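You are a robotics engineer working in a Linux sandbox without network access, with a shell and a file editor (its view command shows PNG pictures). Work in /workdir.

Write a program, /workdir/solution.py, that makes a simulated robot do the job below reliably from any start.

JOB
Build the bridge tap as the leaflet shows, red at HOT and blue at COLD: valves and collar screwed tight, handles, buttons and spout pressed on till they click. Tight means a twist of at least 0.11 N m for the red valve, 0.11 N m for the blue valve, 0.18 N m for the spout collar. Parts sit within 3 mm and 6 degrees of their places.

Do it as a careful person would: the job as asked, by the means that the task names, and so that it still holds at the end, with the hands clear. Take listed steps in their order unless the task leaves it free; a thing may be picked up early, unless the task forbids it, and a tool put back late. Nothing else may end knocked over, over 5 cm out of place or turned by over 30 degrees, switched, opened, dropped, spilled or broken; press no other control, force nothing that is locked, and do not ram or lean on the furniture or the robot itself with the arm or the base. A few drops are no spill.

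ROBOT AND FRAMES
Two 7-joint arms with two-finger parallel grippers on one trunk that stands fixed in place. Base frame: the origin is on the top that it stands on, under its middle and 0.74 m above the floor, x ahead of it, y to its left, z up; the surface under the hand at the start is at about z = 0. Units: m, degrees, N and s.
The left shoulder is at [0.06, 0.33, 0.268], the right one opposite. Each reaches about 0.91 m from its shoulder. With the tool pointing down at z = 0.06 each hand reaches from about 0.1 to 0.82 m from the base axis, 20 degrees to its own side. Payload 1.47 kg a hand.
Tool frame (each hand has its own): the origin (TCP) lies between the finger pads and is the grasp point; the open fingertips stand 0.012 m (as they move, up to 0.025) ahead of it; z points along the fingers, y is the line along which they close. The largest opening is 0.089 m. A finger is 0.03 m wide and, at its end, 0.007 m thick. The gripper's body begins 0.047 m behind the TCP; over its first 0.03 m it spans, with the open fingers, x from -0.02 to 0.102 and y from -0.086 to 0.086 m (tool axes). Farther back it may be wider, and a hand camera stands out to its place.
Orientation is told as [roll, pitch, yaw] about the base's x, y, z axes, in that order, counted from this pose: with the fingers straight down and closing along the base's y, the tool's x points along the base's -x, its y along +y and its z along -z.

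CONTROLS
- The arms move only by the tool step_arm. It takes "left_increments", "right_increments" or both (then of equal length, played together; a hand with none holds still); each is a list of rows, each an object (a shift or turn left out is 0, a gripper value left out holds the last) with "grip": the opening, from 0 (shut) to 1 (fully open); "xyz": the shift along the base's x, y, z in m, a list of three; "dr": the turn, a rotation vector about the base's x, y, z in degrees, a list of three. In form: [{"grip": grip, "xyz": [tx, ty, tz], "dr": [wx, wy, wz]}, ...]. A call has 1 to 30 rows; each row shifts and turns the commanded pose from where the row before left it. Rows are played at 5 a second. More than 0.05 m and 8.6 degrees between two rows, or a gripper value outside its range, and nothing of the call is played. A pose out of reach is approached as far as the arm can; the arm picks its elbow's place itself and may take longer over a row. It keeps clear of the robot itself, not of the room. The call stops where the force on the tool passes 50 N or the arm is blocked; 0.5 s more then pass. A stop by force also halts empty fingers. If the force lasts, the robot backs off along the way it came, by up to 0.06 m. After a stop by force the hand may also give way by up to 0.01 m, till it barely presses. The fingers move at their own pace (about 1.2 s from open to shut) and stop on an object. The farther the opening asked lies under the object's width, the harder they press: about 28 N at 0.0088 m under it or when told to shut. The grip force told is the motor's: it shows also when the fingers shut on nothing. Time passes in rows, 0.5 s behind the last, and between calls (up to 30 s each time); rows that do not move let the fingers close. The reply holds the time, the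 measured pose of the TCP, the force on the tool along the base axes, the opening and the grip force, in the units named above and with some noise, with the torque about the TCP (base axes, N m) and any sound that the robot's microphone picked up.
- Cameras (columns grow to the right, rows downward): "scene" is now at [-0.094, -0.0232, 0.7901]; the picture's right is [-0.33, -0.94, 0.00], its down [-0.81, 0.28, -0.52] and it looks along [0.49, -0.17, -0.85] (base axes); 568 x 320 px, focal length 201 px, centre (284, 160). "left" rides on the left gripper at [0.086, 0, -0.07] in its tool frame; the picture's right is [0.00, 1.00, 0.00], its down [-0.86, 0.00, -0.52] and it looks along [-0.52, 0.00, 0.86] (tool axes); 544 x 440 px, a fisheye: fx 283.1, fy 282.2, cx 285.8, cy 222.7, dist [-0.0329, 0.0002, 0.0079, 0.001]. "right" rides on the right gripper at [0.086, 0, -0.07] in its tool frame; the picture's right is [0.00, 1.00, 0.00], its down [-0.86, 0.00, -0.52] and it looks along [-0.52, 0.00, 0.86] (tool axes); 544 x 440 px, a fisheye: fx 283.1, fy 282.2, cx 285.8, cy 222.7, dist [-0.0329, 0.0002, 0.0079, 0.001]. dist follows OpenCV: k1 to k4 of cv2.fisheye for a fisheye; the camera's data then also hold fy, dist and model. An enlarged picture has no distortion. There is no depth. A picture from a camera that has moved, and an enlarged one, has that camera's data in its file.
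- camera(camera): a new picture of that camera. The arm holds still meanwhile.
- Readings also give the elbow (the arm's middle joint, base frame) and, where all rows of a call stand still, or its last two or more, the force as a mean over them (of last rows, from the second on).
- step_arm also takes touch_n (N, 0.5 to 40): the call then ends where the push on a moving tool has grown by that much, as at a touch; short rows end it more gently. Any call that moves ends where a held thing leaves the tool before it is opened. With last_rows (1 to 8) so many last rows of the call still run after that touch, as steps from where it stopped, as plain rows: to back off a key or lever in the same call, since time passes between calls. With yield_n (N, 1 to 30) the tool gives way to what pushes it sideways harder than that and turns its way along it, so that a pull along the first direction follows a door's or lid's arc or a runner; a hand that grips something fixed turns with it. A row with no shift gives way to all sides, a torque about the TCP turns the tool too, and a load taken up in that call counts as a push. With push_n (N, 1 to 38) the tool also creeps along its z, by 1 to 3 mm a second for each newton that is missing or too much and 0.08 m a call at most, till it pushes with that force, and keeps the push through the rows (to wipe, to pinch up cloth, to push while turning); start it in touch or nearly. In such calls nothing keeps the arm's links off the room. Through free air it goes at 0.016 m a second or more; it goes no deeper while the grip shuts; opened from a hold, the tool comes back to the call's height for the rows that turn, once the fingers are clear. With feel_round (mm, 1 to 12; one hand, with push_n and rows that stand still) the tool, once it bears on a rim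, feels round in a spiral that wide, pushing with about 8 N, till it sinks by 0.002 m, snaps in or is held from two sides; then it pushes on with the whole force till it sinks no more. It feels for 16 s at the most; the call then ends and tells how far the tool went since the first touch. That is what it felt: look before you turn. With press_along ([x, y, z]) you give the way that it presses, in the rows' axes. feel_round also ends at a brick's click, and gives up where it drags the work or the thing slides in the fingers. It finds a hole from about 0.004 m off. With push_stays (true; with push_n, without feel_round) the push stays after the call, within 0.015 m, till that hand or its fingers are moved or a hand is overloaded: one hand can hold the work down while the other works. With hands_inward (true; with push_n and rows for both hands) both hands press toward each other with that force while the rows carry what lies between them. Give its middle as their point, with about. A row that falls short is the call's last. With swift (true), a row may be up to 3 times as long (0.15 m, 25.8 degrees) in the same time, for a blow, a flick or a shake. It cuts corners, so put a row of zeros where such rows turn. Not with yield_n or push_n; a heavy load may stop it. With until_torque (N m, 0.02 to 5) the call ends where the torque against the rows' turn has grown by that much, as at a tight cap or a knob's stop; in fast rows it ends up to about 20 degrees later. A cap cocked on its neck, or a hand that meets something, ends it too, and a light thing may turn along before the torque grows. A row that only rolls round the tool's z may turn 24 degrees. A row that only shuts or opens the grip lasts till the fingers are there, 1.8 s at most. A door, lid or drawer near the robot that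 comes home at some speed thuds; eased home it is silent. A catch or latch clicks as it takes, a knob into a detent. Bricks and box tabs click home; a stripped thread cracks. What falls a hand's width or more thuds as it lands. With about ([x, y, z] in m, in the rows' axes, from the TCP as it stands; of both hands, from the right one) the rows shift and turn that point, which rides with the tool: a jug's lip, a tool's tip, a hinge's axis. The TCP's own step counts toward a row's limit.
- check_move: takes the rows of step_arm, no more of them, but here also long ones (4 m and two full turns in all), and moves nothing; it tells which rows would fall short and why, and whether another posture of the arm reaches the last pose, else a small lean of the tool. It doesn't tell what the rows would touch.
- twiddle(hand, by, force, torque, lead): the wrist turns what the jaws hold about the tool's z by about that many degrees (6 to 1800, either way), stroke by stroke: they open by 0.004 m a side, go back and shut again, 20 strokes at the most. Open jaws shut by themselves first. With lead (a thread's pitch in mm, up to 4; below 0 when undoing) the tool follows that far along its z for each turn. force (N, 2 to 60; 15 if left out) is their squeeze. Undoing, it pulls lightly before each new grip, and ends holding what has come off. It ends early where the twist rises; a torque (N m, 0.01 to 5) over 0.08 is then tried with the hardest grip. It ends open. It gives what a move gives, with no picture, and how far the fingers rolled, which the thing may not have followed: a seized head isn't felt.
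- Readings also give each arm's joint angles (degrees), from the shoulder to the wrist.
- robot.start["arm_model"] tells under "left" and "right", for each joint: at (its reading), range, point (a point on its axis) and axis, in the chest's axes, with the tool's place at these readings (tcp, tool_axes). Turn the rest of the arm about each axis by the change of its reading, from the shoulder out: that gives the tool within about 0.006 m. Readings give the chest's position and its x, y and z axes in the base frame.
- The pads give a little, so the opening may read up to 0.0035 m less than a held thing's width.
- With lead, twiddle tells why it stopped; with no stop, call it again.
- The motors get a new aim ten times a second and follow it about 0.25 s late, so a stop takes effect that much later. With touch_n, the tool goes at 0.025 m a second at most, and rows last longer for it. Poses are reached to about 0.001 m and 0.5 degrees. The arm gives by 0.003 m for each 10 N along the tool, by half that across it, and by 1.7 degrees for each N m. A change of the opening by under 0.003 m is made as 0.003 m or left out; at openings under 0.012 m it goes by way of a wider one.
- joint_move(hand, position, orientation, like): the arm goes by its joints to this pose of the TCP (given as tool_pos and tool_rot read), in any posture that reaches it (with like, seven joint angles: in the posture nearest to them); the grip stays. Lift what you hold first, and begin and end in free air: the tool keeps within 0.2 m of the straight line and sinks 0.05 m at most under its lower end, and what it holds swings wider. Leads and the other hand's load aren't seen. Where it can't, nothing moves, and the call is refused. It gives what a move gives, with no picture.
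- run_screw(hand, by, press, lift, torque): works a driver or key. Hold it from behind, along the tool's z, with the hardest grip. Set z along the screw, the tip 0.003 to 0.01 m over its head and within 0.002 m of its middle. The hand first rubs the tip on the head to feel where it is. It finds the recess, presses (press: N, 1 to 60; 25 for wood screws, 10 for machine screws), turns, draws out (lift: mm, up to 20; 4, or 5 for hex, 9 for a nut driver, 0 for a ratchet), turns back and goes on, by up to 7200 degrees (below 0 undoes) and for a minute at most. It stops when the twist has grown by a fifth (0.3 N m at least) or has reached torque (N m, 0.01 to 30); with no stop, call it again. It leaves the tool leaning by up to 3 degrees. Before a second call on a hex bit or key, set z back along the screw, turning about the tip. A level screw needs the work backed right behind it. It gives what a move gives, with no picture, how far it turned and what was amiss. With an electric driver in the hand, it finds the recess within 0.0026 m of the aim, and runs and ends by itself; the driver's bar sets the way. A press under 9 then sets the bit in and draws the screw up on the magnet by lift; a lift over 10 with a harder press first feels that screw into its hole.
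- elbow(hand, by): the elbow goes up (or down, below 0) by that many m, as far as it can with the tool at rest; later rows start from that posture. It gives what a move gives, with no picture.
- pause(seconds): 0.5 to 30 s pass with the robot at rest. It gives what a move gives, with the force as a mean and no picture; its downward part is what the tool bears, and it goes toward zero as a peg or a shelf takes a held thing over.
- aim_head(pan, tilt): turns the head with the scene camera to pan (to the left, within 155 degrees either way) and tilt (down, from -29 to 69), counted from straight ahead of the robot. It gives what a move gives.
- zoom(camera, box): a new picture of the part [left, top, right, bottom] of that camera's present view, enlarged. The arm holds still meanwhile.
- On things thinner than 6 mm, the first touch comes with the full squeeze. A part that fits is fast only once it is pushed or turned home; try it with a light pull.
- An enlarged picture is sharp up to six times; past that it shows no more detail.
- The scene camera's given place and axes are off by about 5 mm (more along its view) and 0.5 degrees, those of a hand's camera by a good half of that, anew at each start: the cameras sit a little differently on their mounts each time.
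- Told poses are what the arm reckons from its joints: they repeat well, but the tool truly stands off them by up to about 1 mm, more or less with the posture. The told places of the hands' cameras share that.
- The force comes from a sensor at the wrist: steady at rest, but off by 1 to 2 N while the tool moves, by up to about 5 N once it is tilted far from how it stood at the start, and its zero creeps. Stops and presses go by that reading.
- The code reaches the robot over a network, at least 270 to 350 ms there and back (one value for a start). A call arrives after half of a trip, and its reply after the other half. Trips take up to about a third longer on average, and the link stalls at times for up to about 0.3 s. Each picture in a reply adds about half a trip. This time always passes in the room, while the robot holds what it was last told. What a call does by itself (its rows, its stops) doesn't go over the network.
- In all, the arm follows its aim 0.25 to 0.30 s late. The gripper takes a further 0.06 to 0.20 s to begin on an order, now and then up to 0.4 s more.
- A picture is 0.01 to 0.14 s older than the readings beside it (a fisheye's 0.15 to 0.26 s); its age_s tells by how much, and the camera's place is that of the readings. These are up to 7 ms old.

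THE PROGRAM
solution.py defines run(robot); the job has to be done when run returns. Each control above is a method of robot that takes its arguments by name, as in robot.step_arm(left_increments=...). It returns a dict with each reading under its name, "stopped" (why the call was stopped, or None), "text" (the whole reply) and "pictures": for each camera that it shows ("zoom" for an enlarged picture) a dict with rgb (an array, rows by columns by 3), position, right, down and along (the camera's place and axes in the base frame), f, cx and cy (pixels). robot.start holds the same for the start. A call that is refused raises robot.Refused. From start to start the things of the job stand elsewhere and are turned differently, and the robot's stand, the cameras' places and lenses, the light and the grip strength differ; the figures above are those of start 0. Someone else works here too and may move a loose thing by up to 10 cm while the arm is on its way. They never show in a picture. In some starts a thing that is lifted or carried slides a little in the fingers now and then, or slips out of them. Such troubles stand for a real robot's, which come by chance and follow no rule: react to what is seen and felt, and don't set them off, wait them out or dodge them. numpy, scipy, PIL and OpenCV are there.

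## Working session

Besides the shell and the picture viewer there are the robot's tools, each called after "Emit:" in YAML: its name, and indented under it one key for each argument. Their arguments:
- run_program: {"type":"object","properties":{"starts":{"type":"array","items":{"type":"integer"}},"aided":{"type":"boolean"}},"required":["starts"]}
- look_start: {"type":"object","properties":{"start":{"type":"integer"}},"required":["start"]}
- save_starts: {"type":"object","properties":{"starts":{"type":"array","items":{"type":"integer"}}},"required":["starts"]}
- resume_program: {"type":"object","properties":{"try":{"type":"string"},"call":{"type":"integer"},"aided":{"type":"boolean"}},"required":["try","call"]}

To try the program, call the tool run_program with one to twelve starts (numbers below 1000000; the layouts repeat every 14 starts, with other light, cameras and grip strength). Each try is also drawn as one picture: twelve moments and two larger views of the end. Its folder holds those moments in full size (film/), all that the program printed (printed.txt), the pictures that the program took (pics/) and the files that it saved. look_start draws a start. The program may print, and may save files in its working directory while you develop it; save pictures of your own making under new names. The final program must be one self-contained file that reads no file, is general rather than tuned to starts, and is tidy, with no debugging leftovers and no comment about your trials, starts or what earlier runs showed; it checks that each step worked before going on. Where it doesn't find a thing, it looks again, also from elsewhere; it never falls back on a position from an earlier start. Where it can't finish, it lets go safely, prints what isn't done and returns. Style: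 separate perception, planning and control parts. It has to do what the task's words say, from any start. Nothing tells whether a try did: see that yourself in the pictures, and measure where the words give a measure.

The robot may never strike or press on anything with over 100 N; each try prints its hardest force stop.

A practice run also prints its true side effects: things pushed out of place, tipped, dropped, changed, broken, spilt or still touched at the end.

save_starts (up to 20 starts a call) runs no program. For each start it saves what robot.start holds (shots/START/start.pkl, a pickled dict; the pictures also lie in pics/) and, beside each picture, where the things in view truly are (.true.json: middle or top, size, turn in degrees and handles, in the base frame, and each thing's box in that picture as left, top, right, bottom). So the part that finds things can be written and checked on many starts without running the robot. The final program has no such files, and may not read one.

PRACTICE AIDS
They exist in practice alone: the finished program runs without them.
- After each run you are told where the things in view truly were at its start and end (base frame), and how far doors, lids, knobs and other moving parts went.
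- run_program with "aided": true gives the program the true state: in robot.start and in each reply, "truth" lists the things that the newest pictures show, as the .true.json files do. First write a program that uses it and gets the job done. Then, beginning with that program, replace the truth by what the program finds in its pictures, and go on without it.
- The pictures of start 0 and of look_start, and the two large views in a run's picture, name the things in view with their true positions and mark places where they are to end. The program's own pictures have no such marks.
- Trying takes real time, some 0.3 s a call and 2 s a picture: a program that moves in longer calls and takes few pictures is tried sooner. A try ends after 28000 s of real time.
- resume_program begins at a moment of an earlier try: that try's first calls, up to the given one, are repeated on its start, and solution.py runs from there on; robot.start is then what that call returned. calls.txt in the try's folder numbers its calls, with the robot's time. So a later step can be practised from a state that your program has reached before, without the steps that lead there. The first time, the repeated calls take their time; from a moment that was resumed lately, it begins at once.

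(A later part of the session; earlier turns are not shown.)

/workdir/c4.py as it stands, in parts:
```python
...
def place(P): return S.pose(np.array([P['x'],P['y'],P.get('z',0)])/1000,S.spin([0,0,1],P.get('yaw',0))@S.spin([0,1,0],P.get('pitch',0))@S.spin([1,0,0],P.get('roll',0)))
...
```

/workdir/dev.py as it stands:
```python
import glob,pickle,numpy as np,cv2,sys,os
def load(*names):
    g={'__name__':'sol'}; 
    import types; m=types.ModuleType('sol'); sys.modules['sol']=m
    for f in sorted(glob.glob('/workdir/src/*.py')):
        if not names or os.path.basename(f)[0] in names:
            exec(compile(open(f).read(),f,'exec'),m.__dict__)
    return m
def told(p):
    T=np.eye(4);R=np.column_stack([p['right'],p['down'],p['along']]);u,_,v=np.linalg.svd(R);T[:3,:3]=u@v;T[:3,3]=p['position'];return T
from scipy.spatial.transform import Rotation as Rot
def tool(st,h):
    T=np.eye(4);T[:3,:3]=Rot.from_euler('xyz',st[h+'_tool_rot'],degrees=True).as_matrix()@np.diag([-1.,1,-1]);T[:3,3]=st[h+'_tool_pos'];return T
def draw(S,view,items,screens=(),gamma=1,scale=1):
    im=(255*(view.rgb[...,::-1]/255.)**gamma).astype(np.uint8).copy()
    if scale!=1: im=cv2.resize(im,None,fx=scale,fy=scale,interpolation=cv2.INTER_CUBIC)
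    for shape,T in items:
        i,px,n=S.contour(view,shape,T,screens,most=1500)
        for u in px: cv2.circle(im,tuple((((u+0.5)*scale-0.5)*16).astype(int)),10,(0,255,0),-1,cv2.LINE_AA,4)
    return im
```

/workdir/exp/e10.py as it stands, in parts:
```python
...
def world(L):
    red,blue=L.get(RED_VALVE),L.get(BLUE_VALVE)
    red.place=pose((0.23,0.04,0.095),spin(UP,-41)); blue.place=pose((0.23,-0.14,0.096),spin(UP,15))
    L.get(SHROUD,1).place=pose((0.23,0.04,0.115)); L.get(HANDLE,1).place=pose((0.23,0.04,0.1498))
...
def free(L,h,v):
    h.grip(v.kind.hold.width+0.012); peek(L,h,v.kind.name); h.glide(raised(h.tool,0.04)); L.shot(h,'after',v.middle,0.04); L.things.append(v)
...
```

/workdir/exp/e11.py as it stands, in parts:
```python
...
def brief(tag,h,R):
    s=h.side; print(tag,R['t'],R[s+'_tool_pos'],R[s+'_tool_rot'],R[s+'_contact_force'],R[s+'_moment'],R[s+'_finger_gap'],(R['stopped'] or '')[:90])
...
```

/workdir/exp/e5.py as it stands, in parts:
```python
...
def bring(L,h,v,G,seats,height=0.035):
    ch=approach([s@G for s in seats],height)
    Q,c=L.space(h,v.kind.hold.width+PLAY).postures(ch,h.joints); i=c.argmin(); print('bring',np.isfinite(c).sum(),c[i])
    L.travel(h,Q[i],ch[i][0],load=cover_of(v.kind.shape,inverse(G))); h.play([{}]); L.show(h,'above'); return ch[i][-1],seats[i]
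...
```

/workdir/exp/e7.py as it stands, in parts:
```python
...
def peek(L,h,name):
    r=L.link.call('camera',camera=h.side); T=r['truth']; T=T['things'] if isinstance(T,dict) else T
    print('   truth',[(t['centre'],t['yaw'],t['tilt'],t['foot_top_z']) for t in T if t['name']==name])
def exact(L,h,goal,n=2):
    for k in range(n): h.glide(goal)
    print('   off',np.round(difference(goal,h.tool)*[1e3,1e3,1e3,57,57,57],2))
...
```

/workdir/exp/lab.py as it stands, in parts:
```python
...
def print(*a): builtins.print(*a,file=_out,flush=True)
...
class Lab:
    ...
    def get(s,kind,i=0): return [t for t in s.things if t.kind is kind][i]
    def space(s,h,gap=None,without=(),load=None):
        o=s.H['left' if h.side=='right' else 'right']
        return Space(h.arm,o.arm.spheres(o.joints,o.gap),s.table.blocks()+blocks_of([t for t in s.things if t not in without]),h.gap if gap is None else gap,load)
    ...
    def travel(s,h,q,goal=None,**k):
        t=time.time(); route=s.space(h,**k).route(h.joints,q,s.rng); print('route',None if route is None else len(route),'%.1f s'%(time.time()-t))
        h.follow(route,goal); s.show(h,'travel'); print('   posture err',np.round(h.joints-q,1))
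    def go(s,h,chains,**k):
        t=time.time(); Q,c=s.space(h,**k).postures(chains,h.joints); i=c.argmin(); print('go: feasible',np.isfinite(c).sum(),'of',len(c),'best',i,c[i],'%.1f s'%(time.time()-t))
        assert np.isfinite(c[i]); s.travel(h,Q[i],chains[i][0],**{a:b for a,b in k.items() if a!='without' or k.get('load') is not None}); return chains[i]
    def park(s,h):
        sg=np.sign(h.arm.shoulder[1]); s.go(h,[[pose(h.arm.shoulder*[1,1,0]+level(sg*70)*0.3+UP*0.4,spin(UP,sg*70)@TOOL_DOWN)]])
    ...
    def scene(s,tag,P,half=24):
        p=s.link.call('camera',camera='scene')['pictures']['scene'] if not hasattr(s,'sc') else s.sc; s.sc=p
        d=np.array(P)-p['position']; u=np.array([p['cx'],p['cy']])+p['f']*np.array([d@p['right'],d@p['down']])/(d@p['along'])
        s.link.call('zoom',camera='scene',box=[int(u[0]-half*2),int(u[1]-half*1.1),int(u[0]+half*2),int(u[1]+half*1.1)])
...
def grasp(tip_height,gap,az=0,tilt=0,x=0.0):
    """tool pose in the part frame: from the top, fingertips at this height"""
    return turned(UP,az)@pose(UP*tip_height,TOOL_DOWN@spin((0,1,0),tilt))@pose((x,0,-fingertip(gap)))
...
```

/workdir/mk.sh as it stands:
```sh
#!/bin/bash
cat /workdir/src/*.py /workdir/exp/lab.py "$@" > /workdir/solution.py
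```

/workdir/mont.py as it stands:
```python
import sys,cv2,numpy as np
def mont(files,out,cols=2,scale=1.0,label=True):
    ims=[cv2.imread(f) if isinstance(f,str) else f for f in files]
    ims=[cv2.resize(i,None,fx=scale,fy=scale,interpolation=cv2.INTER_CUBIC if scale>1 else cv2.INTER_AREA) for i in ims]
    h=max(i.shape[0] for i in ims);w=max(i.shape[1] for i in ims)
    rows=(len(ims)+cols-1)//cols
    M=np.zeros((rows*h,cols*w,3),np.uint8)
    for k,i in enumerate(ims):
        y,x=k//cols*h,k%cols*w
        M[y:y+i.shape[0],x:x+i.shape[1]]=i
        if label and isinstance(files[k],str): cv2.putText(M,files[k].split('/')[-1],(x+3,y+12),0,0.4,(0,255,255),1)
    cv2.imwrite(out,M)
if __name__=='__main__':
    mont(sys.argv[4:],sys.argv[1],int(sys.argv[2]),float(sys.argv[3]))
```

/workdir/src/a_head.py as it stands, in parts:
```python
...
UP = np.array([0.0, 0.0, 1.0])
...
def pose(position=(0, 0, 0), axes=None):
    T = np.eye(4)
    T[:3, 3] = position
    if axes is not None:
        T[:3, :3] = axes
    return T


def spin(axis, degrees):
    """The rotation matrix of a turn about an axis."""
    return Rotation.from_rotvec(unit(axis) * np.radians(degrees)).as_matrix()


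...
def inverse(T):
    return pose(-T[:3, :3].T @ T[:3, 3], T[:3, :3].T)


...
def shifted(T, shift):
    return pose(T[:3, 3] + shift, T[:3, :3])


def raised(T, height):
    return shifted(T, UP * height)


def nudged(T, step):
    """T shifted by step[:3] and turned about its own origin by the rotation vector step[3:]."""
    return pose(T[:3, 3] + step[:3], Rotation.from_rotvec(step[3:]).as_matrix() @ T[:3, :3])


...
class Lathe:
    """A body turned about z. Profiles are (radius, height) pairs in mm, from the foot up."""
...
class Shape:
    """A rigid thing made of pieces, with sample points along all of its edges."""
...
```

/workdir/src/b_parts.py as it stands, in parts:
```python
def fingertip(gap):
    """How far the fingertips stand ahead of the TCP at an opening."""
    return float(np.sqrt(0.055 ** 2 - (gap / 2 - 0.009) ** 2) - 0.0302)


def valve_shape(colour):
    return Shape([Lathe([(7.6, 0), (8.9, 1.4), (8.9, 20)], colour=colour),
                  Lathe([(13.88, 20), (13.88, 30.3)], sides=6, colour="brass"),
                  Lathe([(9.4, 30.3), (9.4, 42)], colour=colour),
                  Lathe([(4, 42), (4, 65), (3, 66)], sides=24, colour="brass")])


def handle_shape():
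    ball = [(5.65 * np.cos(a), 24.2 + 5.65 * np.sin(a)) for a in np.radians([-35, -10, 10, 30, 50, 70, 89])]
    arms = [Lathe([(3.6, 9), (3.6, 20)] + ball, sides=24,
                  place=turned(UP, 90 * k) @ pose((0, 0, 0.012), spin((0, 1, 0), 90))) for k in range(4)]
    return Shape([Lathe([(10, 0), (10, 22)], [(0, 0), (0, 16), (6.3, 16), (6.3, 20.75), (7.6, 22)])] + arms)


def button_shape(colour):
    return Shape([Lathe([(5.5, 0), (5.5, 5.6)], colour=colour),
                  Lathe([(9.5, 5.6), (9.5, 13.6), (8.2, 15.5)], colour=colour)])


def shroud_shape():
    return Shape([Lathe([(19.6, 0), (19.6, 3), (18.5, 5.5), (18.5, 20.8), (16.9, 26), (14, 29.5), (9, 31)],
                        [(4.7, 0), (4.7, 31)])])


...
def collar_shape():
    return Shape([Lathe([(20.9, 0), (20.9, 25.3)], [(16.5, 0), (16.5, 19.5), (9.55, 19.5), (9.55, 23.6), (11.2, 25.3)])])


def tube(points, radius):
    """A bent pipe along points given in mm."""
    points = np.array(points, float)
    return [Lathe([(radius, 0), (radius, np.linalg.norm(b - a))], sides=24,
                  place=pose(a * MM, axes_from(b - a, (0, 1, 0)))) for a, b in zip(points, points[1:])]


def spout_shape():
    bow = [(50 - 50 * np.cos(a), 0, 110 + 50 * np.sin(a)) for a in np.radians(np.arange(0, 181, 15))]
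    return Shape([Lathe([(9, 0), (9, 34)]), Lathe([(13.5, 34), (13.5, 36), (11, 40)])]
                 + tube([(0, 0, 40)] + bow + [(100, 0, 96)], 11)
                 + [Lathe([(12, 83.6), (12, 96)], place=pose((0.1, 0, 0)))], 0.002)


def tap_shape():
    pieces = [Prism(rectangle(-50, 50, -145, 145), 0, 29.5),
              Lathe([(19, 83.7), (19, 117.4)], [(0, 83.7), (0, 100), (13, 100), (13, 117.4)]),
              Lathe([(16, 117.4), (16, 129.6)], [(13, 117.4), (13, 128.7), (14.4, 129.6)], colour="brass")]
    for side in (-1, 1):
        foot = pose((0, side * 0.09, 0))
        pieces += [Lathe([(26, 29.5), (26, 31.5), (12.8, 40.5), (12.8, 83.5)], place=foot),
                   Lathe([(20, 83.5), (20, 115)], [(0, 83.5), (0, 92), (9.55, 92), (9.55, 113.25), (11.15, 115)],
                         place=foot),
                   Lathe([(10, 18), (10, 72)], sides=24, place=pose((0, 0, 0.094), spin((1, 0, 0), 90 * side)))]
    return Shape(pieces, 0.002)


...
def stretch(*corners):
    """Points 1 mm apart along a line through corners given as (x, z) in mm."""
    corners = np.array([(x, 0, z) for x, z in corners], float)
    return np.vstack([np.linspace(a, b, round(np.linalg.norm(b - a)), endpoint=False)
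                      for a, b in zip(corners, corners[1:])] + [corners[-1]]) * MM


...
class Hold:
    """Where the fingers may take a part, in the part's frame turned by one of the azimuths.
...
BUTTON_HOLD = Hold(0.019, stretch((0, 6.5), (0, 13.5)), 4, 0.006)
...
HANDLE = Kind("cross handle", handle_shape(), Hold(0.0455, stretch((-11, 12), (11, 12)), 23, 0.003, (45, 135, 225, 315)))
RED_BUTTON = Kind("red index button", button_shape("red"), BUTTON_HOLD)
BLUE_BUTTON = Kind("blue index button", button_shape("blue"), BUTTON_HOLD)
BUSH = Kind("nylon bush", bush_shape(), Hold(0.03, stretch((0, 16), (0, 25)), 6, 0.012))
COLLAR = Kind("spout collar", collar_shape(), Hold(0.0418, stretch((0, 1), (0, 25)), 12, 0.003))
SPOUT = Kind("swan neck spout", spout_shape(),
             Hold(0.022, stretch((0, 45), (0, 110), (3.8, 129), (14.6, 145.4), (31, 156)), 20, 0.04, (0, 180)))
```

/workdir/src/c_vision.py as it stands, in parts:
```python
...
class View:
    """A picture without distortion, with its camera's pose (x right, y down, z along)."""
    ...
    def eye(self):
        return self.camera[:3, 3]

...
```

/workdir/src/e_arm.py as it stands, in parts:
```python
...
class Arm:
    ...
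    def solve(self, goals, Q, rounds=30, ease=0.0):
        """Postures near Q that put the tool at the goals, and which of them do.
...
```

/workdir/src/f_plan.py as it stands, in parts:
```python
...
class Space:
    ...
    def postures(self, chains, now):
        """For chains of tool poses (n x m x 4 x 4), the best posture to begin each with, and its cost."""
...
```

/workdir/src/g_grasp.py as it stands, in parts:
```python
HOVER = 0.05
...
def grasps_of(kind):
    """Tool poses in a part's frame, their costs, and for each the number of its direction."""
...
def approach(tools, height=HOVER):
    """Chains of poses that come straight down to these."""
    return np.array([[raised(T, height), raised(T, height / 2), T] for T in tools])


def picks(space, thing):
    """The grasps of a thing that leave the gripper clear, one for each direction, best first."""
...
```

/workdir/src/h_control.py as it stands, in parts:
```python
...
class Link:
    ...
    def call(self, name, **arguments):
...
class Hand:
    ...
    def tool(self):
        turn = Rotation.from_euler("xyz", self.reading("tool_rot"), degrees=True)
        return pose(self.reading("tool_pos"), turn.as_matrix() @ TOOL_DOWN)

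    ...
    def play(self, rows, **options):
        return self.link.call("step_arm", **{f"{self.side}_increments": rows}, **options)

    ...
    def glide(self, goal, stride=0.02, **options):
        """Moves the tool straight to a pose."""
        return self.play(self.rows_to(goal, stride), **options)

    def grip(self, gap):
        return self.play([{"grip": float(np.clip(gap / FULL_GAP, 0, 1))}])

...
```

View /workdir/m.png

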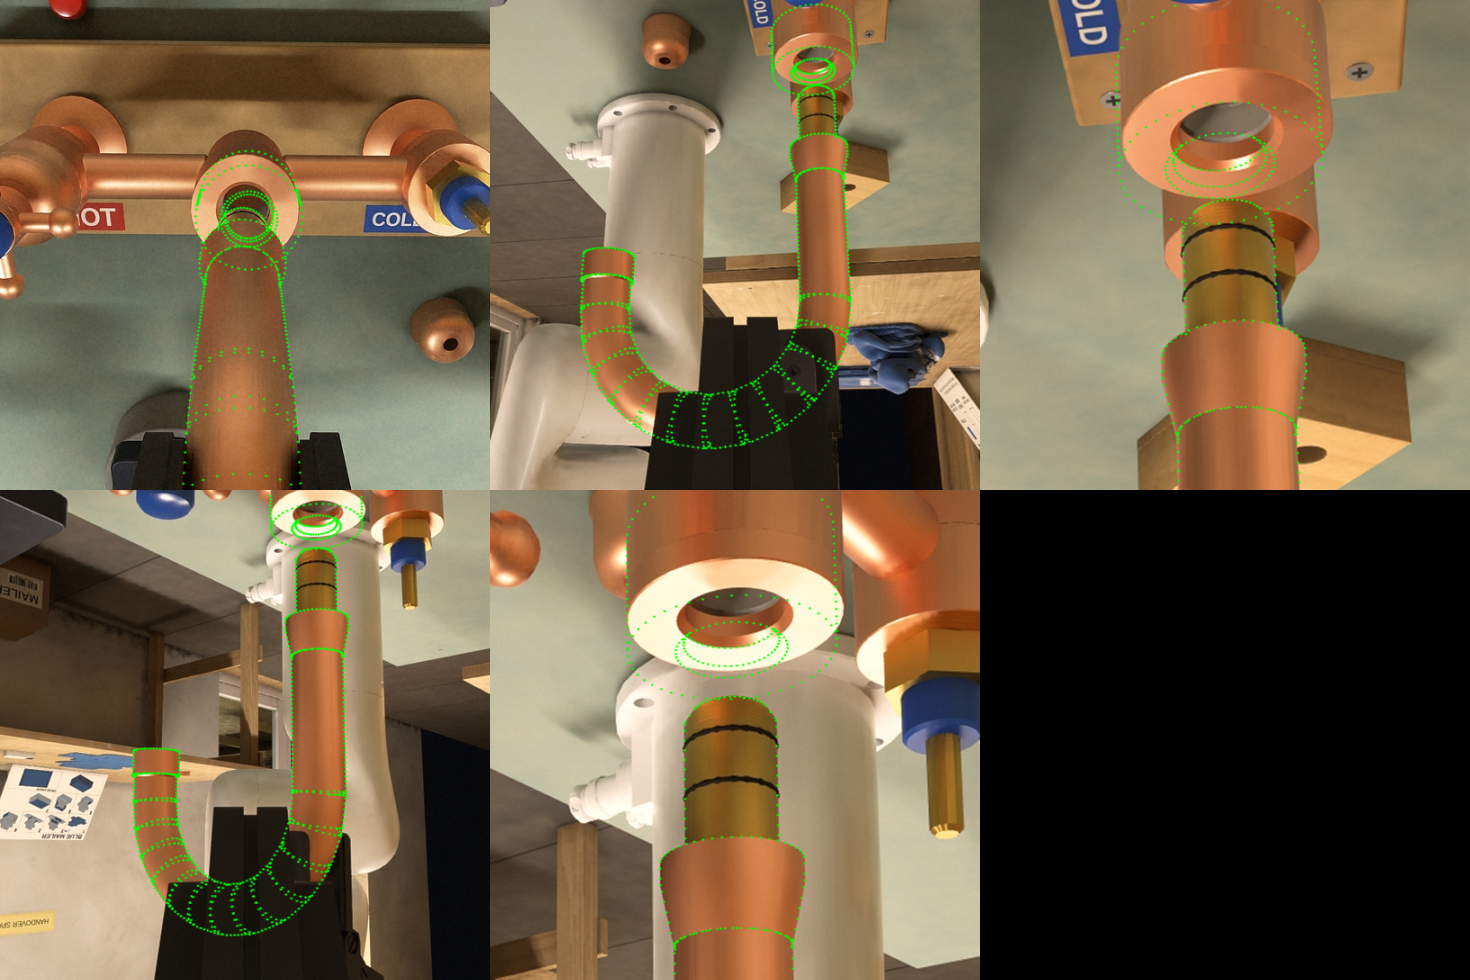

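```bash
cd /workdir; cat > c5.py <<'EOF'
from dev import *; import calib
from mont import mont
S=load('a','b','c')
L=pickle.load(open('runs/017_start29/log.pkl','rb'))
L=[l for l in L if l['tag'] in('all','stem','hot')]
V=[S.View(l,l['tool']@l['mount']) for l in L]
def spout(P):
    R,zc=P['R'],P['zc']
    bow=[(R-R*np.cos(a),0,zc+R*np.sin(a)) for a in np.radians(np.arange(0,181,15))]
    return S.Shape([S.Lathe([(P['r0'],0),(P['rs'],P['z0']),(P['rs'],P['z1'])],colour='brass'),S.Lathe([(P['rr'],P['z1']),(P['rr'],P['z2']),(P['rt'],P['z3'])])]
      +S.tube([(0,0,P['z3'])]+bow+[(2*R,0,P['n1'])],P['rt'])+[S.Lathe([(P['rn'],P['n0']),(P['rn'],P['n1'])],place=S.pose((2*R/1000,0,0)))],0.002)
collar=S.collar_shape(); handle=S.handle_shape(); but=S.button_shape('blue'); shroud=S.shroud_shape(); valve=S.valve_shape('blue')
P=dict(R=50.5,zc=106.5,r0=7.3,rs=8.8,z0=2.3,z1=30,rr=13.5,z2=34,z3=46,rt=11,n0=79,n1=92,rn=12,x=230,y=-49,z=164,rx=0,ry=0,rz=0,cz=120,hz=149.8,bz=166.6,sz=115,hy=90,tx=0,ty=-4,tz=0,mx=0,my=0,mz=0)
def build(P):
    T=S.nudged(S.pose(np.array([P['x'],P['y'],P['z']])/1000,S.spin(S.UP,180)),np.r_[0,0,0,np.radians([P['rx'],P['ry'],P['rz']])]); sh=spout(P); out=[]
    for v,l in zip(V,L):
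        cam=l['tool']@l['mount']@S.nudged(np.eye(4),np.r_[np.array([P['tx'],P['ty'],P['tz']])/1000,np.radians([P['mx'],P['my'],P['mz']])])
        B=S.pose((0.23,0.04,P['bz']/1000)); H=S.pose((0.23,0.04,P['hz']/1000),S.spin(S.UP,P['hy']))
        out+=[(v,cam,sh,T,()),(v,cam,collar,S.pose((0.23,-0.05,P['cz']/1000)),((sh,T),(but,B))),(v,cam,handle,H,((but,B),)),(v,cam,but,B,()),(v,cam,shroud,S.pose((0.23,0.04,P['sz']/1000)),((but,B),(handle,H)))]
    return out
cams=['tx','ty','tz','mx','my','mz']
pr={k:1 for k in P}; pr.update(mx=30,my=30,mz=30)
P=calib.solve(S,build,P,['x','y','z','rx','ry','rz','hy']+cams,[14,10,8,6],prior=pr); print(calib.fmt(P))
P=calib.solve(S,build,P,[k for k in P if k!='sz'],[6,4,3,2,2],prior=pr)
print(calib.fmt(P))
B=build(P)
mont([draw(S,B[5*i][0],[b[2:4] for b in B[5*i:5*i+5]]) for i in range(6)],'m.png',3,0.9)
EOF
python3 c5.py | grep -v reach
```

```text
R=50.50 zc=106.50 r0=7.30 rs=8.80 z0=2.30 z1=30.00 rr=13.50 z2=34.00 z3=46.00 rt=11.00 n0=79.00 n1=92.00 rn=12.00 x=233.26 y=-48.85 z=162.78 rx=1.09 ry=-0.94 rz=-1.44 cz=120.00 hz=149.80 bz=166.60 sz=115.00 hy=89.66 tx=1.19 ty=-7.09 tz=-0.81 mx=-0.73 my=-0.11 mz=-0.27
R=52.48 zc=104.88 r0=5.13 rs=9.03 z0=3.06 z1=29.86 rr=13.29 z2=33.57 z3=45.01 rt=11.34 n0=77.31 n1=90.65 rn=12.38 x=232.91 y=-48.75 z=162.45 rx=0.56 ry=-0.36 rz=0.36 cz=120.45 hz=150.21 bz=167.01 sz=115.00 hy=89.70 tx=0.99 ty=-7.17 tz=-1.83 mx=-0.88 my=-0.13 mz=-0.15
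```

View /workdir/m.png

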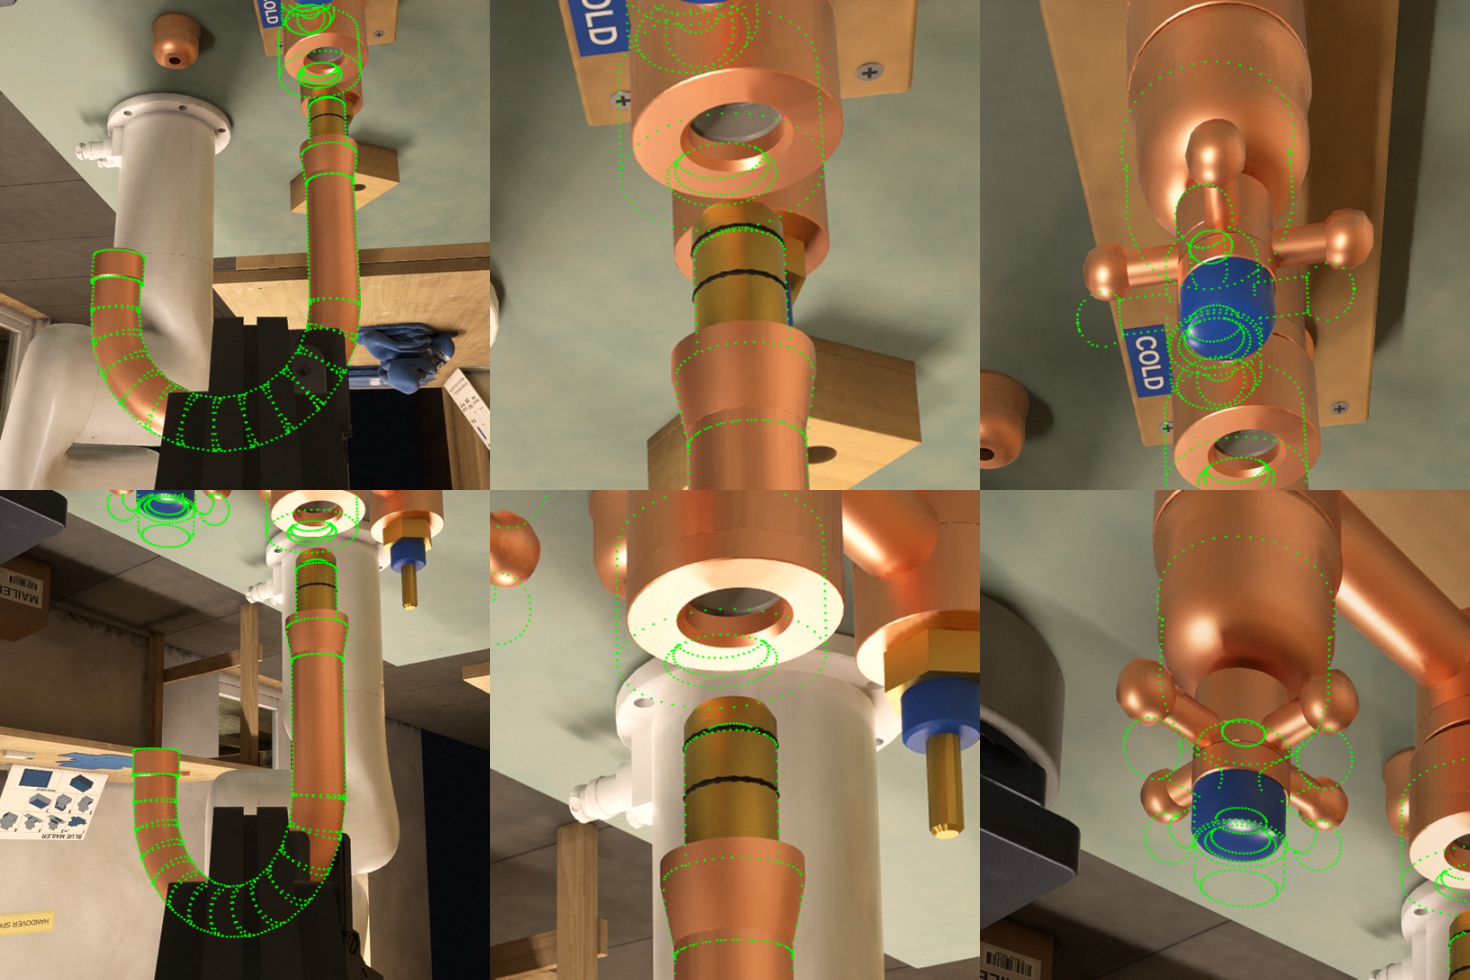

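```bash
cd /workdir; sed -i 's/ty=-4/ty=4.5/; s/z=164,/z=165,/' c5.py; python3 c5.py | grep -v reach
```

```text
R=50.50 zc=106.50 r0=7.30 rs=8.80 z0=2.30 z1=30.00 rr=13.50 z2=34.00 z3=46.00 rt=11.00 n0=79.00 n1=92.00 rn=12.00 x=229.29 y=-49.04 z=165.11 rx=0.19 ry=-0.51 rz=0.72 cz=120.00 hz=149.80 bz=166.60 sz=115.00 hy=89.97 tx=0.13 ty=1.70 tz=9.99 mx=-0.04 my=-0.33 mz=-0.03
R=49.98 zc=105.00 r0=6.78 rs=8.70 z0=2.64 z1=29.92 rr=13.39 z2=34.33 z3=46.06 rt=10.86 n0=78.53 n1=92.46 rn=11.74 x=229.21 y=-48.83 z=165.69 rx=0.19 ry=-0.46 rz=-0.11 cz=120.87 hz=150.51 bz=166.67 sz=115.00 hy=89.89 tx=-0.27 ty=1.32 tz=10.45 mx=-0.19 my=-0.28 mz=0.10
```

View /workdir/m.png

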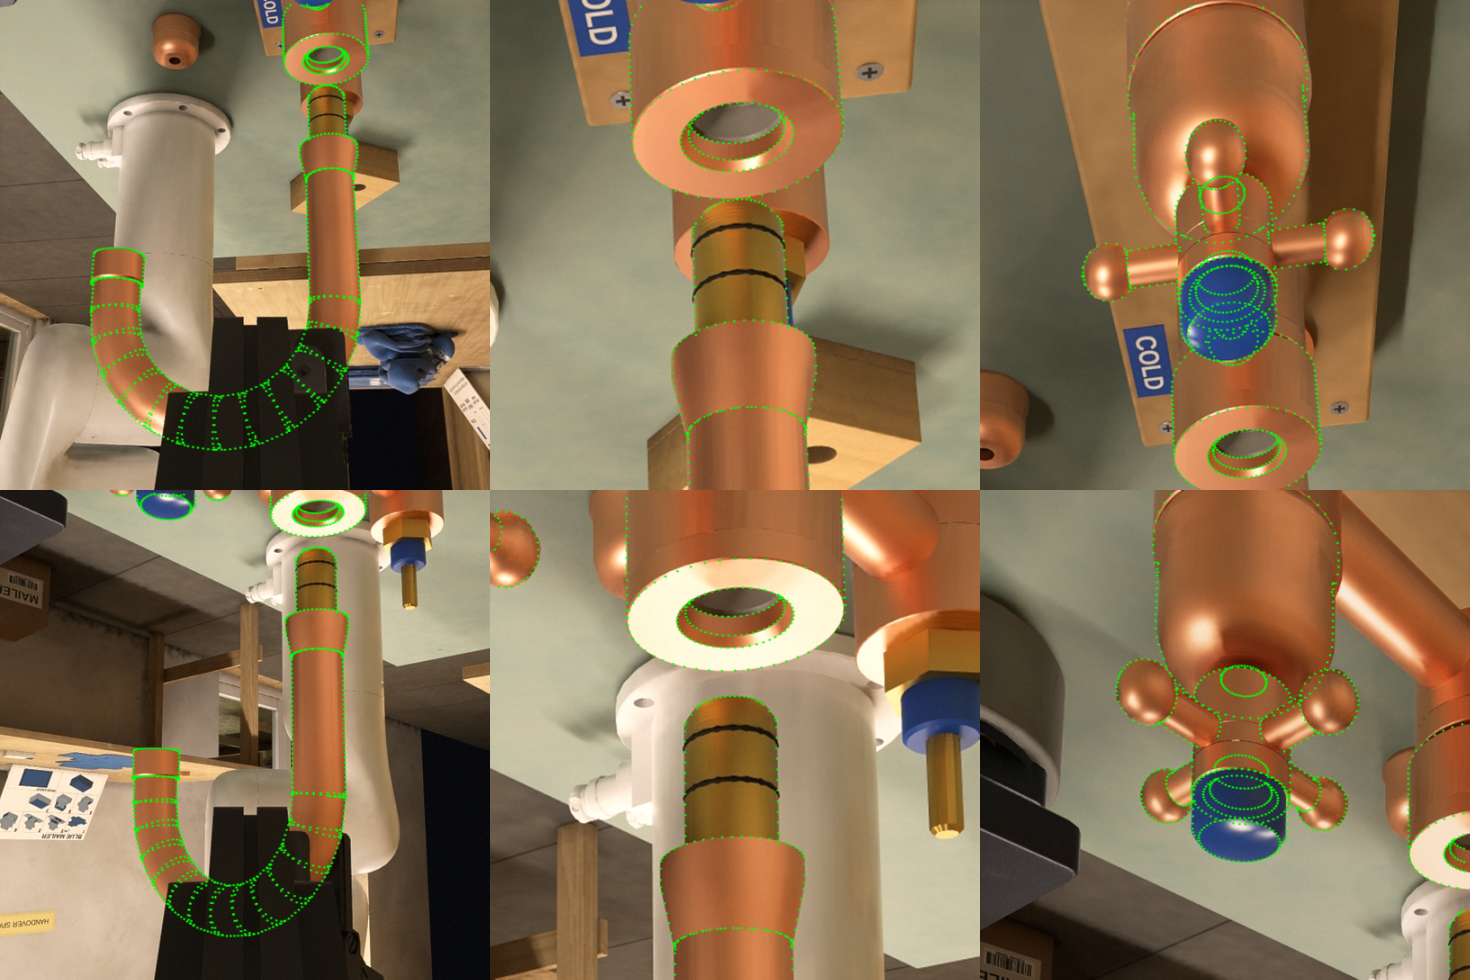

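```bash
cd /workdir
python3 - <<'EOF'
p='src/b_parts.py'; s=open(p).read()
old=s[s.index("def spout_shape"):s.index("def tap_shape")]
new='''def spout_shape():
    bow = [(50 - 50 * np.cos(a), 0, 105.5 + 50 * np.sin(a)) for a in np.radians(np.arange(0, 181, 15))]
    return Shape([Lathe([(6.8, 0), (8.7, 2.6), (8.7, 30)], colour="brass"), Lathe([(13.4, 30), (13.4, 34), (11, 46)])]
                 + tube([(0, 0, 46)] + bow + [(100, 0, 92.5)], 10.95)
                 + [Lathe([(11.8, 78.5), (11.8, 92.5)], place=pose((0.1, 0, 0)))], 0.002)


'''
s=s.replace(old,new); open(p,'w').write(s)
EOF
tail -1 runs/017_start29/calls.txt; cat > exp/e13.py <<'EOF'
exec(open('/workdir/exp/e11.py').read().split('def run(robot):\n')[0])
def run(robot):
    L=Lab(robot); l,r=L.H['left'],L.H['right']; h=r; N=SPOUT.name
    peek(L,h,N); h.glide(shifted(h.tool,(0.0005,-0.001,-0.012)))
    brief('in',h,h.glide(raised(h.tool,-0.045),0.002,touch_n=4)); peek(L,h,N)
    for n in (6,10,14,18,22,26,30,34,38):
        R=h.play([{}]*5,push_n=n); brief('push %d'%n,h,R); peek(L,h,N)
        if R.get('heard'): break
    h.glide(raised(h.tool,0.003)); brief('rel',h,h.play([{}]*2))
    brief('pull',h,h.glide(raised(h.tool,0.01),0.001,touch_n=3)); peek(L,h,N)
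    h.grip(0.04); h.glide(raised(h.tool,0.06)); peek(L,h,N); L.scene('sp',(0.23,-0.05,0.18),20)
    world(L); L.get(BLUE_BUTTON).place=pose((0.23,0.04,0.1662)); L.get(BUSH).place=pose((0.23,-0.05,0.114)); L.get(COLLAR).place=pose((0.23,-0.05,0.12)); L.get(SPOUT).place=pose((0.23,-0.05,0.116),spin(UP,180))
    L.park(r); v=L.get(BLUE_BUTTON); h=l
    g=L.go(h,approach([v.place@grasp(0.007,0.019,a) for a in range(0,360,20)]),gap=0.031,without=[v,L.get(HANDLE,1)])[-1]; h.grip(0.031)
    exact(L,h,g,2); h.grip(0)
    for k in range(6): brief('pull',h,h.play([{'xyz':[0,0,0.001]},{},{}])); peek(L,h,v.kind.name)
    brief('push',h,h.glide(raised(g,-0.008),0.001,touch_n=25)); peek(L,h,v.kind.name)
    h.grip(0.031); h.glide(raised(h.tool,0.05))
EOF
./mk.sh exp/e13.py
```

```text
332 659.4 s joint_move
```

Emit:
resume_program:
  try: "017_start29"
  call: 332
  aided: true

```text
start 29: the program ran to its end; ended at 722 s after 47 calls; force stops 0; side effects: none; picture: runs/018_start29/film.png
truly, at the start (base frame, m): valve shroud middle [0.108, -0.185, 0.016], turned 39.0 degrees; valve shroud middle [0.371, -0.097, 0.016], turned 42.0 degrees; nylon bush middle [0.535, -0.325, 0.013], turned 41.0 degrees; red valve middle [0.113, 0.092, 0.012], turned -107.0 degrees; cross handle middle [0.226, 0.371, 0.011], turned -83.0 degrees; red index button middle [0.299, 0.042, 0.008], turned -1.0 degrees; blue valve middle [0.115, 0.192, 0.012], turned -179.0 degrees; cross handle middle [0.379, 0.111, 0.011], turned 74.0 degrees; blue index button middle [0.291, 0.095, 0.008], turned -177.0 degrees; spout collar middle [0.305, -0.199, 0.013], turned 147.0 degrees; swan neck spout middle [0.219, -0.471, 0.092], turned -35.0 degrees; leaflet middle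 [0.573, 0.011, 0.133], turned -81.0 degrees; spout block middle [0.231, -0.453, 0.02], turned -35.0 degrees; valve block middle [0.2, 0.2, 0.01], turned -90.0 degrees
truly, at the end (base frame, m): valve shroud middle [0.108, -0.185, 0.016], turned 39.0 degrees; valve shroud middle [0.23, 0.04, 0.131], turned 58.0 degrees; cross handle middle [0.226, 0.371, 0.011], turned -83.0 degrees; blue valve middle [0.23, -0.14, 0.129], turned 15.0 degrees; cross handle middle [0.23, 0.04, 0.161], turned 90.0 degrees; blue index button middle [0.23, 0.04, 0.174], turned 165.0 degrees; spout collar middle [0.23, -0.05, 0.132], turned -180.0 degrees; swan neck spout middle [0.181, -0.05, 0.199], turned -90.0 degrees; valve block middle [0.2, 0.2, 0.01], turned -90.0 degrees; leaflet middle [0.573, 0.011, 0.133], turned -81.0 degrees; spout block middle [0.231, -0.453, 0.02], turned -35.0 degrees
```

```bash
cd /workdir; grep -vE "^ *\[|posture|route|travel" runs/018_start29/out.txt | cut -c1-170
```

```text
   truth [([0.179, -0.049, 0.248], -90.0, 0, [0.164, 0.332])]
in 665.7 [0.2173, -0.0507, 0.2615] [0.1, 0.0, -179.8] [0.1, 0.2, -1.4] [-0.06, -0.05, -0.02] 0.0221 stopped in row 20 (right hand): the force on the tool changed by as mu
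   truth [([0.18, -0.05, 0.2], -90.0, 0, [0.116, 0.285])]
push 6 668.1 [0.2172, -0.0504, 0.2613] [0.1, 0.1, -179.8] [-0.4, -0.6, 4.1] [-0.16, -0.04, -0.02] 0.0221 
   truth [([0.18, -0.05, 0.2], -90.0, 0, [0.116, 0.284])]
push 10 670.3 [0.2177, -0.0503, 0.2613] [0.1, 0.0, -179.7] [-1.2, -1.2, 7.5] [-0.22, 0.05, -0.02] 0.0221 
   truth [([0.181, -0.05, 0.2], -90.0, 0, [0.116, 0.284])]
push 14 672.6 [0.2177, -0.0503, 0.2611] [0.1, 0.1, -179.8] [-1.7, -1.6, 11.3] [-0.29, 0.07, -0.02] 0.0221 
   truth [([0.181, -0.05, 0.2], -90.0, 0, [0.116, 0.284])]
push 18 675.0 [0.2179, -0.0497, 0.261] [0.1, 0.3, -179.8] [-2.4, -2.6, 16.2] [-0.39, 0.03, -0.03] 0.0221 
   truth [([0.181, -0.05, 0.2], -90.0, 0, [0.116, 0.284])]
   HEARD snap in step_arm 677.2
push 22 677.2 [0.2179, -0.0501, 0.26] [-0.2, 0.4, -179.9] [-2.7, -6.2, 20.3] [-0.24, -0.03, -0.08] 0.0221 
   truth [([0.181, -0.05, 0.199], -90.0, 0, [0.116, 0.283])]
rel 680.0 [0.2179, -0.0501, 0.2599] [-0.2, 0.5, -179.9] [-1.0, -3.4, 14.5] [-0.3, -0.12, -0.01] 0.0221 
pull 682.3 [0.218, -0.0501, 0.26] [-0.2, 0.2, -179.9] [0.5, 1.0, -1.8] [-0.03, -0.01, -0.01] 0.0221 stopped in row 7 (right hand): the force on the tool changed by as muc
   truth [([0.181, -0.05, 0.199], -90.0, 0, [0.116, 0.283])]
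   truth [([0.181, -0.05, 0.199], -90.0, 0, [0.116, 0.283])]
go: feasible 1 of 1 best 0 0.6087378801194169 0.1 s
go: feasible 14 of 18 best 1 0.415885208107807 0.6 s
   off [ 0.1 -0.1  0.2  0.   0.  -0.2]
pull 704.9 [0.2299, 0.0401, 0.1989] [0.0, 0.0, 20.2] [0.1, -0.3, 0.5] [0.04, 0.0, 0.02] 0.0187 
   truth [([0.23, 0.04, 0.175], 165.0, 0, [0.168, 0.183])]
pull 706.8 [0.2298, 0.0402, 0.1997] [0.0, 0.0, 20.2] [0.1, -0.1, 0.3] [0.01, 0.01, 0.02] 0.0187 
   truth [([0.23, 0.04, 0.176], 165.0, 0, [0.169, 0.184])]
pull 708.7 [0.23, 0.0402, 0.2007] [0.0, 0.0, 20.2] [0.3, -0.3, 0.6] [0.03, 0.03, 0.01] 0.0187 
   truth [([0.23, 0.04, 0.177], 165.0, 0, [0.169, 0.185])]
pull 710.6 [0.2297, 0.0401, 0.2014] [0.0, 0.0, 20.2] [0.4, -0.4, 0.3] [0.04, 0.05, 0.02] 0.0187 
   truth [([0.23, 0.04, 0.178], 165.0, 0, [0.17, 0.186])]
pull 712.5 [0.2301, 0.0403, 0.2025] [0.0, 0.0, 20.2] [0.2, -0.3, 0.1] [0.03, 0.02, 0.01] 0.0187 
   truth [([0.23, 0.04, 0.179], 165.0, 0, [0.171, 0.187])]
pull 714.3 [0.2299, 0.04, 0.2036] [0.0, 0.0, 20.2] [0.1, -0.1, -0.1] [0.0, 0.0, 0.01] 0.0187 
   truth [([0.23, 0.04, 0.18], 165.0, 0, [0.172, 0.188])]
push 718.5 [0.2301, 0.0397, 0.1978] [0.1, 0.0, 20.2] [-4.1, 7.3, 17.7] [0.28, 0.19, 0.01] 0.0187 
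   truth [([0.23, 0.04, 0.174], 165.0, 0, [0.167, 0.182])]
```

```bash
cd /workdir; tail -1 runs/018_start29/calls.txt; cat > exp/e14.py <<'EOF'
exec(open('/workdir/exp/e11.py').read().split('def run(robot):\n')[0])
def straight(L,h,top,name,most=44):
    h.grip(0); g=pose(top,h.tool[:3,:3])@pose((0,0,-fingertip(0)))
    h.glide(raised(g,0.008)); h.glide(raised(g,0.006)); h.play([{}]*2); F0=h.force
    brief('touch',h,h.glide(raised(g,-0.01),0.002,touch_n=3))
    for k in range(26):
        F=h.force-F0
        R=h.play([{'xyz':[F[0]/4000,F[1]/4000,-0.001]},{},{}]); brief(k,h,R)
        if R.get('heard') or np.linalg.norm(h.force)>most or R['stopped']: break
    h.glide(raised(h.tool,0.05)); peek(L,h,name); return R.get('heard')
def run(robot):
    L=Lab(robot); l,r=L.H['left'],L.H['right']; h=l
    world(L); L.get(BLUE_BUTTON).place=pose((0.23,0.04,0.1662)); L.get(BUSH).place=pose((0.23,-0.05,0.114)); L.get(COLLAR).place=pose((0.23,-0.05,0.12)); L.get(SPOUT).place=pose((0.23,-0.05,0.116),spin(UP,180))
    straight(L,h,(0.23,0.04,0.1822),'blue index button')
EOF
./mk.sh exp/e14.py
```

```text
379 722.3 s step_arm
```

Emit:
resume_program:
  try: "018_start29"
  call: 379
  aided: true

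```text
start 29: the program ran to its end; ended at 769 s after 33 calls; force stops 0; side effects: none; picture: runs/019_start29/film.png
truly, at the start (base frame, m): valve shroud middle [0.108, -0.185, 0.016], turned 39.0 degrees; valve shroud middle [0.371, -0.097, 0.016], turned 42.0 degrees; nylon bush middle [0.535, -0.325, 0.013], turned 41.0 degrees; red valve middle [0.113, 0.092, 0.012], turned -107.0 degrees; cross handle middle [0.226, 0.371, 0.011], turned -83.0 degrees; red index button middle [0.299, 0.042, 0.008], turned -1.0 degrees; blue valve middle [0.115, 0.192, 0.012], turned -179.0 degrees; cross handle middle [0.379, 0.111, 0.011], turned 74.0 degrees; blue index button middle [0.291, 0.095, 0.008], turned -177.0 degrees; spout collar middle [0.305, -0.199, 0.013], turned 147.0 degrees; swan neck spout middle [0.219, -0.471, 0.092], turned -35.0 degrees; leaflet middle [0.573, 0.011, 0.133], turned -81.0 degrees; spout block middle [0.231, -0.453, 0.02], turned -35.0 degrees; valve block middle [0.2, 0.2, 0.01], turned -90.0 degrees
truly, at the end (base frame, m): valve shroud middle [0.108, -0.185, 0.016], turned 39.0 degrees; valve shroud middle [0.23, 0.04, 0.131], turned 58.0 degrees; cross handle middle [0.226, 0.371, 0.011], turned -83.0 degrees; blue valve middle [0.23, -0.14, 0.129], turned 15.0 degrees; cross handle middle [0.23, 0.04, 0.161], turned 90.0 degrees; blue index button middle [0.23, 0.04, 0.174], turned 164.0 degrees; spout collar middle [0.23, -0.05, 0.132], turned -180.0 degrees; swan neck spout middle [0.181, -0.05, 0.199], turned -90.0 degrees; valve block middle [0.2, 0.2, 0.01], turned -90.0 degrees; leaflet middle [0.573, 0.011, 0.133], turned -81.0 degrees; spout block middle [0.231, -0.453, 0.02],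 turned -35.0 degrees
```

```bash
cd /workdir; cut -c1-130 runs/019_start29/out.txt
```

```text
touch 729.5 [0.2298, 0.0399, 0.2065] [0.0, 0.0, 19.7] [-0.3, -0.2, 1.1] [0.07, -0.02, 0.02] 0.0 stopped in row 6 (left hand): the 
0 730.9 [0.2299, 0.0398, 0.2065] [0.0, 0.0, 19.7] [-0.2, -0.1, 3.1] [0.05, -0.02, 0.02] 0.0 
1 732.4 [0.2299, 0.0397, 0.2065] [0.0, 0.0, 19.7] [-0.9, 0.8, 5.2] [0.1, -0.01, 0.02] 0.0 
2 733.9 [0.2298, 0.0396, 0.2064] [-0.1, -0.1, 19.7] [0.7, 1.6, 6.7] [0.12, -0.03, 0.0] 0.0 
3 735.3 [0.2298, 0.0398, 0.2064] [-0.3, -0.1, 19.7] [0.1, 0.5, 8.0] [0.05, -0.03, 0.02] 0.0 
4 736.8 [0.2298, 0.0397, 0.2064] [-0.3, -0.1, 19.7] [-0.3, 1.1, 10.0] [0.08, -0.01, 0.02] 0.0 
5 738.2 [0.2298, 0.0397, 0.2064] [-0.3, -0.1, 19.7] [-0.9, 2.2, 12.1] [0.1, 0.02, 0.02] 0.0 
6 739.7 [0.2299, 0.0398, 0.2064] [-0.5, -0.1, 19.7] [-1.6, 0.7, 13.4] [0.08, 0.04, 0.03] 0.0 
7 741.2 [0.2297, 0.0398, 0.2064] [-0.6, -0.2, 19.7] [-0.1, 1.0, 14.7] [0.09, -0.02, 0.01] 0.0 
8 742.6 [0.2297, 0.0398, 0.2064] [-0.6, -0.2, 19.7] [-0.4, 2.0, 16.7] [0.13, -0.01, 0.01] 0.0 
9 744.0 [0.2298, 0.0398, 0.2063] [-0.6, -0.2, 19.7] [-0.9, 3.0, 18.8] [0.14, 0.0, 0.02] 0.0 
10 745.5 [0.2298, 0.0399, 0.2063] [-0.8, -0.2, 19.7] [-1.5, 1.5, 20.0] [0.12, 0.05, 0.03] 0.0 
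11 746.9 [0.2297, 0.0399, 0.2063] [-0.9, -0.3, 19.7] [0.1, 2.0, 21.1] [0.11, -0.01, 0.01] 0.0 
12 748.4 [0.2297, 0.0401, 0.2063] [-1.0, -0.3, 19.7] [-0.2, 0.4, 22.1] [0.09, 0.02, 0.02] 0.0 
13 749.8 [0.2297, 0.04, 0.2063] [-1.1, -0.3, 19.7] [-0.6, 0.9, 24.0] [0.11, 0.05, 0.02] 0.0 
14 751.2 [0.2297, 0.04, 0.2063] [-1.1, -0.3, 19.7] [-1.2, 1.9, 26.2] [0.14, 0.07, 0.02] 0.0 
15 752.7 [0.2296, 0.0402, 0.2063] [-1.3, -0.3, 19.7] [0.4, 0.3, 26.7] [0.09, 0.05, 0.02] 0.0 
16 754.1 [0.2296, 0.0402, 0.2062] [-1.3, -0.3, 19.7] [0.3, 0.8, 28.5] [0.1, 0.07, 0.02] 0.0 
17 755.6 [0.2296, 0.0401, 0.2062] [-1.3, -0.3, 19.7] [-0.2, 1.8, 30.5] [0.12, 0.08, 0.02] 0.0 
18 757.0 [0.2296, 0.0401, 0.2062] [-1.3, -0.3, 19.7] [-1.0, 3.0, 32.7] [0.14, 0.08, 0.02] 0.0 
19 758.5 [0.2297, 0.0402, 0.2062] [-1.5, -0.3, 19.7] [-1.8, 1.5, 33.9] [0.11, 0.08, 0.03] 0.0 
20 759.9 [0.2295, 0.0402, 0.2062] [-1.6, -0.4, 19.7] [-0.2, 1.7, 35.2] [0.13, 0.04, 0.01] 0.0 
21 761.4 [0.2295, 0.0404, 0.2062] [-1.8, -0.4, 19.7] [-0.5, 0.3, 36.5] [0.1, 0.07, 0.02] 0.0 
22 762.8 [0.2296, 0.0403, 0.2062] [-1.8, -0.4, 19.7] [-1.1, 1.1, 38.4] [0.1, 0.08, 0.03] 0.0 
23 764.2 [0.2294, 0.0403, 0.2062] [-1.9, -0.5, 19.7] [0.4, 1.7, 39.8] [0.11, 0.03, 0.01] 0.0 
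24 765.6 [0.2294, 0.0403, 0.206] [-2.0, -0.5, 19.7] [-0.1, 0.7, 41.0] [0.06, 0.03, 0.01] 0.0 
25 767.1 [0.2294, 0.0402, 0.206] [-2.1, -0.5, 19.7] [-0.7, 1.2, 43.0] [0.09, 0.04, 0.02] 0.0 
   truth [([0.23, 0.04, 0.174], 164.0, 0, [0.167, 0.182])]
```

```bash
cd /workdir; tail -1 runs/019_start29/calls.txt; cat > exp/e15.py <<'EOF'
exec(open('/workdir/exp/e14.py').read().split('def run(robot):\n    L=Lab')[0])
def run(robot):
    L=Lab(robot); l,r=L.H['left'],L.H['right']; h=l
    world(L); L.get(BUSH).place=pose((0.23,-0.05,0.114)); L.get(COLLAR).place=pose((0.23,-0.05,0.12)); L.get(SPOUT).place=pose((0.23,-0.05,0.116),spin(UP,180))
    v=L.get(BLUE_BUTTON); v.place=pose((0.23,0.04,0.1666)); h.grip(0.031)
    g=L.go(h,approach([v.place@grasp(0.007,0.019,a) for a in range(0,360,20)]),gap=0.031,without=[v,L.get(HANDLE,1)])[-1]
    exact(L,h,g,2); h.grip(0); G=inverse(v.place)@h.tool; h.glide(raised(g,0.05)); L.things.remove(v)
    g,s=bring(L,h,v,G,[pose((0.38,0.2,0.001),spin(UP,a)) for a in range(0,360,30)],0.04); h.glide(g,0.01); h.grip(0.031); h.glide(raised(g,0.05)); v.place=s; L.things.append(v)
    RED_BUTTON.hold=Hold(0.019, stretch((0, 6.5), (0, 13.5)), 4, 0.0015)
    v=L.get(RED_BUTTON); seats=[pose((0.23,0.04,0.1665),spin(UP,a)) for a in range(0,360,15)]
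    hh=L.get(HANDLE,1); L.things.remove(hh); sp=L.space(h,0.031,[v]); print('picks without handle',len(picks(sp,v))); L.things.append(hh); sp=L.space(h,0.031,[v]); P=picks(sp,v); print('picks',len(P))
    Q,c=sp.postures(approach([v.place@G for _,G in P]),h.joints); i=np.argmin(c+[p[0] for p in P]); G=P[i][1]; print(G,c[i]); g=v.place@G
    L.travel(h,Q[i],raised(g,HOVER)); h.play([{}]); h.glide(g,0.015,touch_n=8); h.grip(0); G=inverse(v.place)@h.tool; h.glide(raised(g,0.05)); L.things.remove(v)
    g,s=bring(L,h,v,G,[pose((0.36,0.0,0.001),spin(UP,a)) for a in range(0,360,30)],0.04); h.glide(g,0.01); h.grip(0.031); h.glide(raised(g,0.05)); L.things.append(v)
    T=L.link.call('camera',camera='left')['truth']; T=T['things'] if isinstance(T,dict) else T
    c=[t['centre'] for t in T if t['name']==v.kind.name]; print(c); v.place=pose((c[0][0],c[0][1],0)) if c else s
    RED_BUTTON.hold=BUTTON_HOLD; grasps_of.cache_clear()
    v,G,s=put(L,l,RED_BUTTON,0,(0.23,0.04,0.1675),0.03,range(0,360,15))
    for n in (6,10,14,18,22,26):
        R=h.play([{}]*5,push_n=n); brief('push %d'%n,h,R)
        if R.get('heard'): break
    peek(L,h,v.kind.name); h.glide(raised(h.tool,0.002)); free(L,l,v)
    if not R.get('heard'): straight(L,h,(0.23,0.04,0.1822),'red index button')
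EOF
./mk.sh exp/e15.py; python3 mock.py 2>&1 | grep -E "Error|line " | head;  grep -E "picks|plan|bring|go:" /tmp/mock/out.txt
```

```text
412 769.0 s camera
go: feasible 14 of 18 best 1 0.15606335390272313 0.6 s
bring 12 0.28990546892521596
picks without handle 4
picks 4
bring 10 0.1662202561643208
plan red index button 0.8940613277583013 left 
bring 20 0.24366261324421584
```

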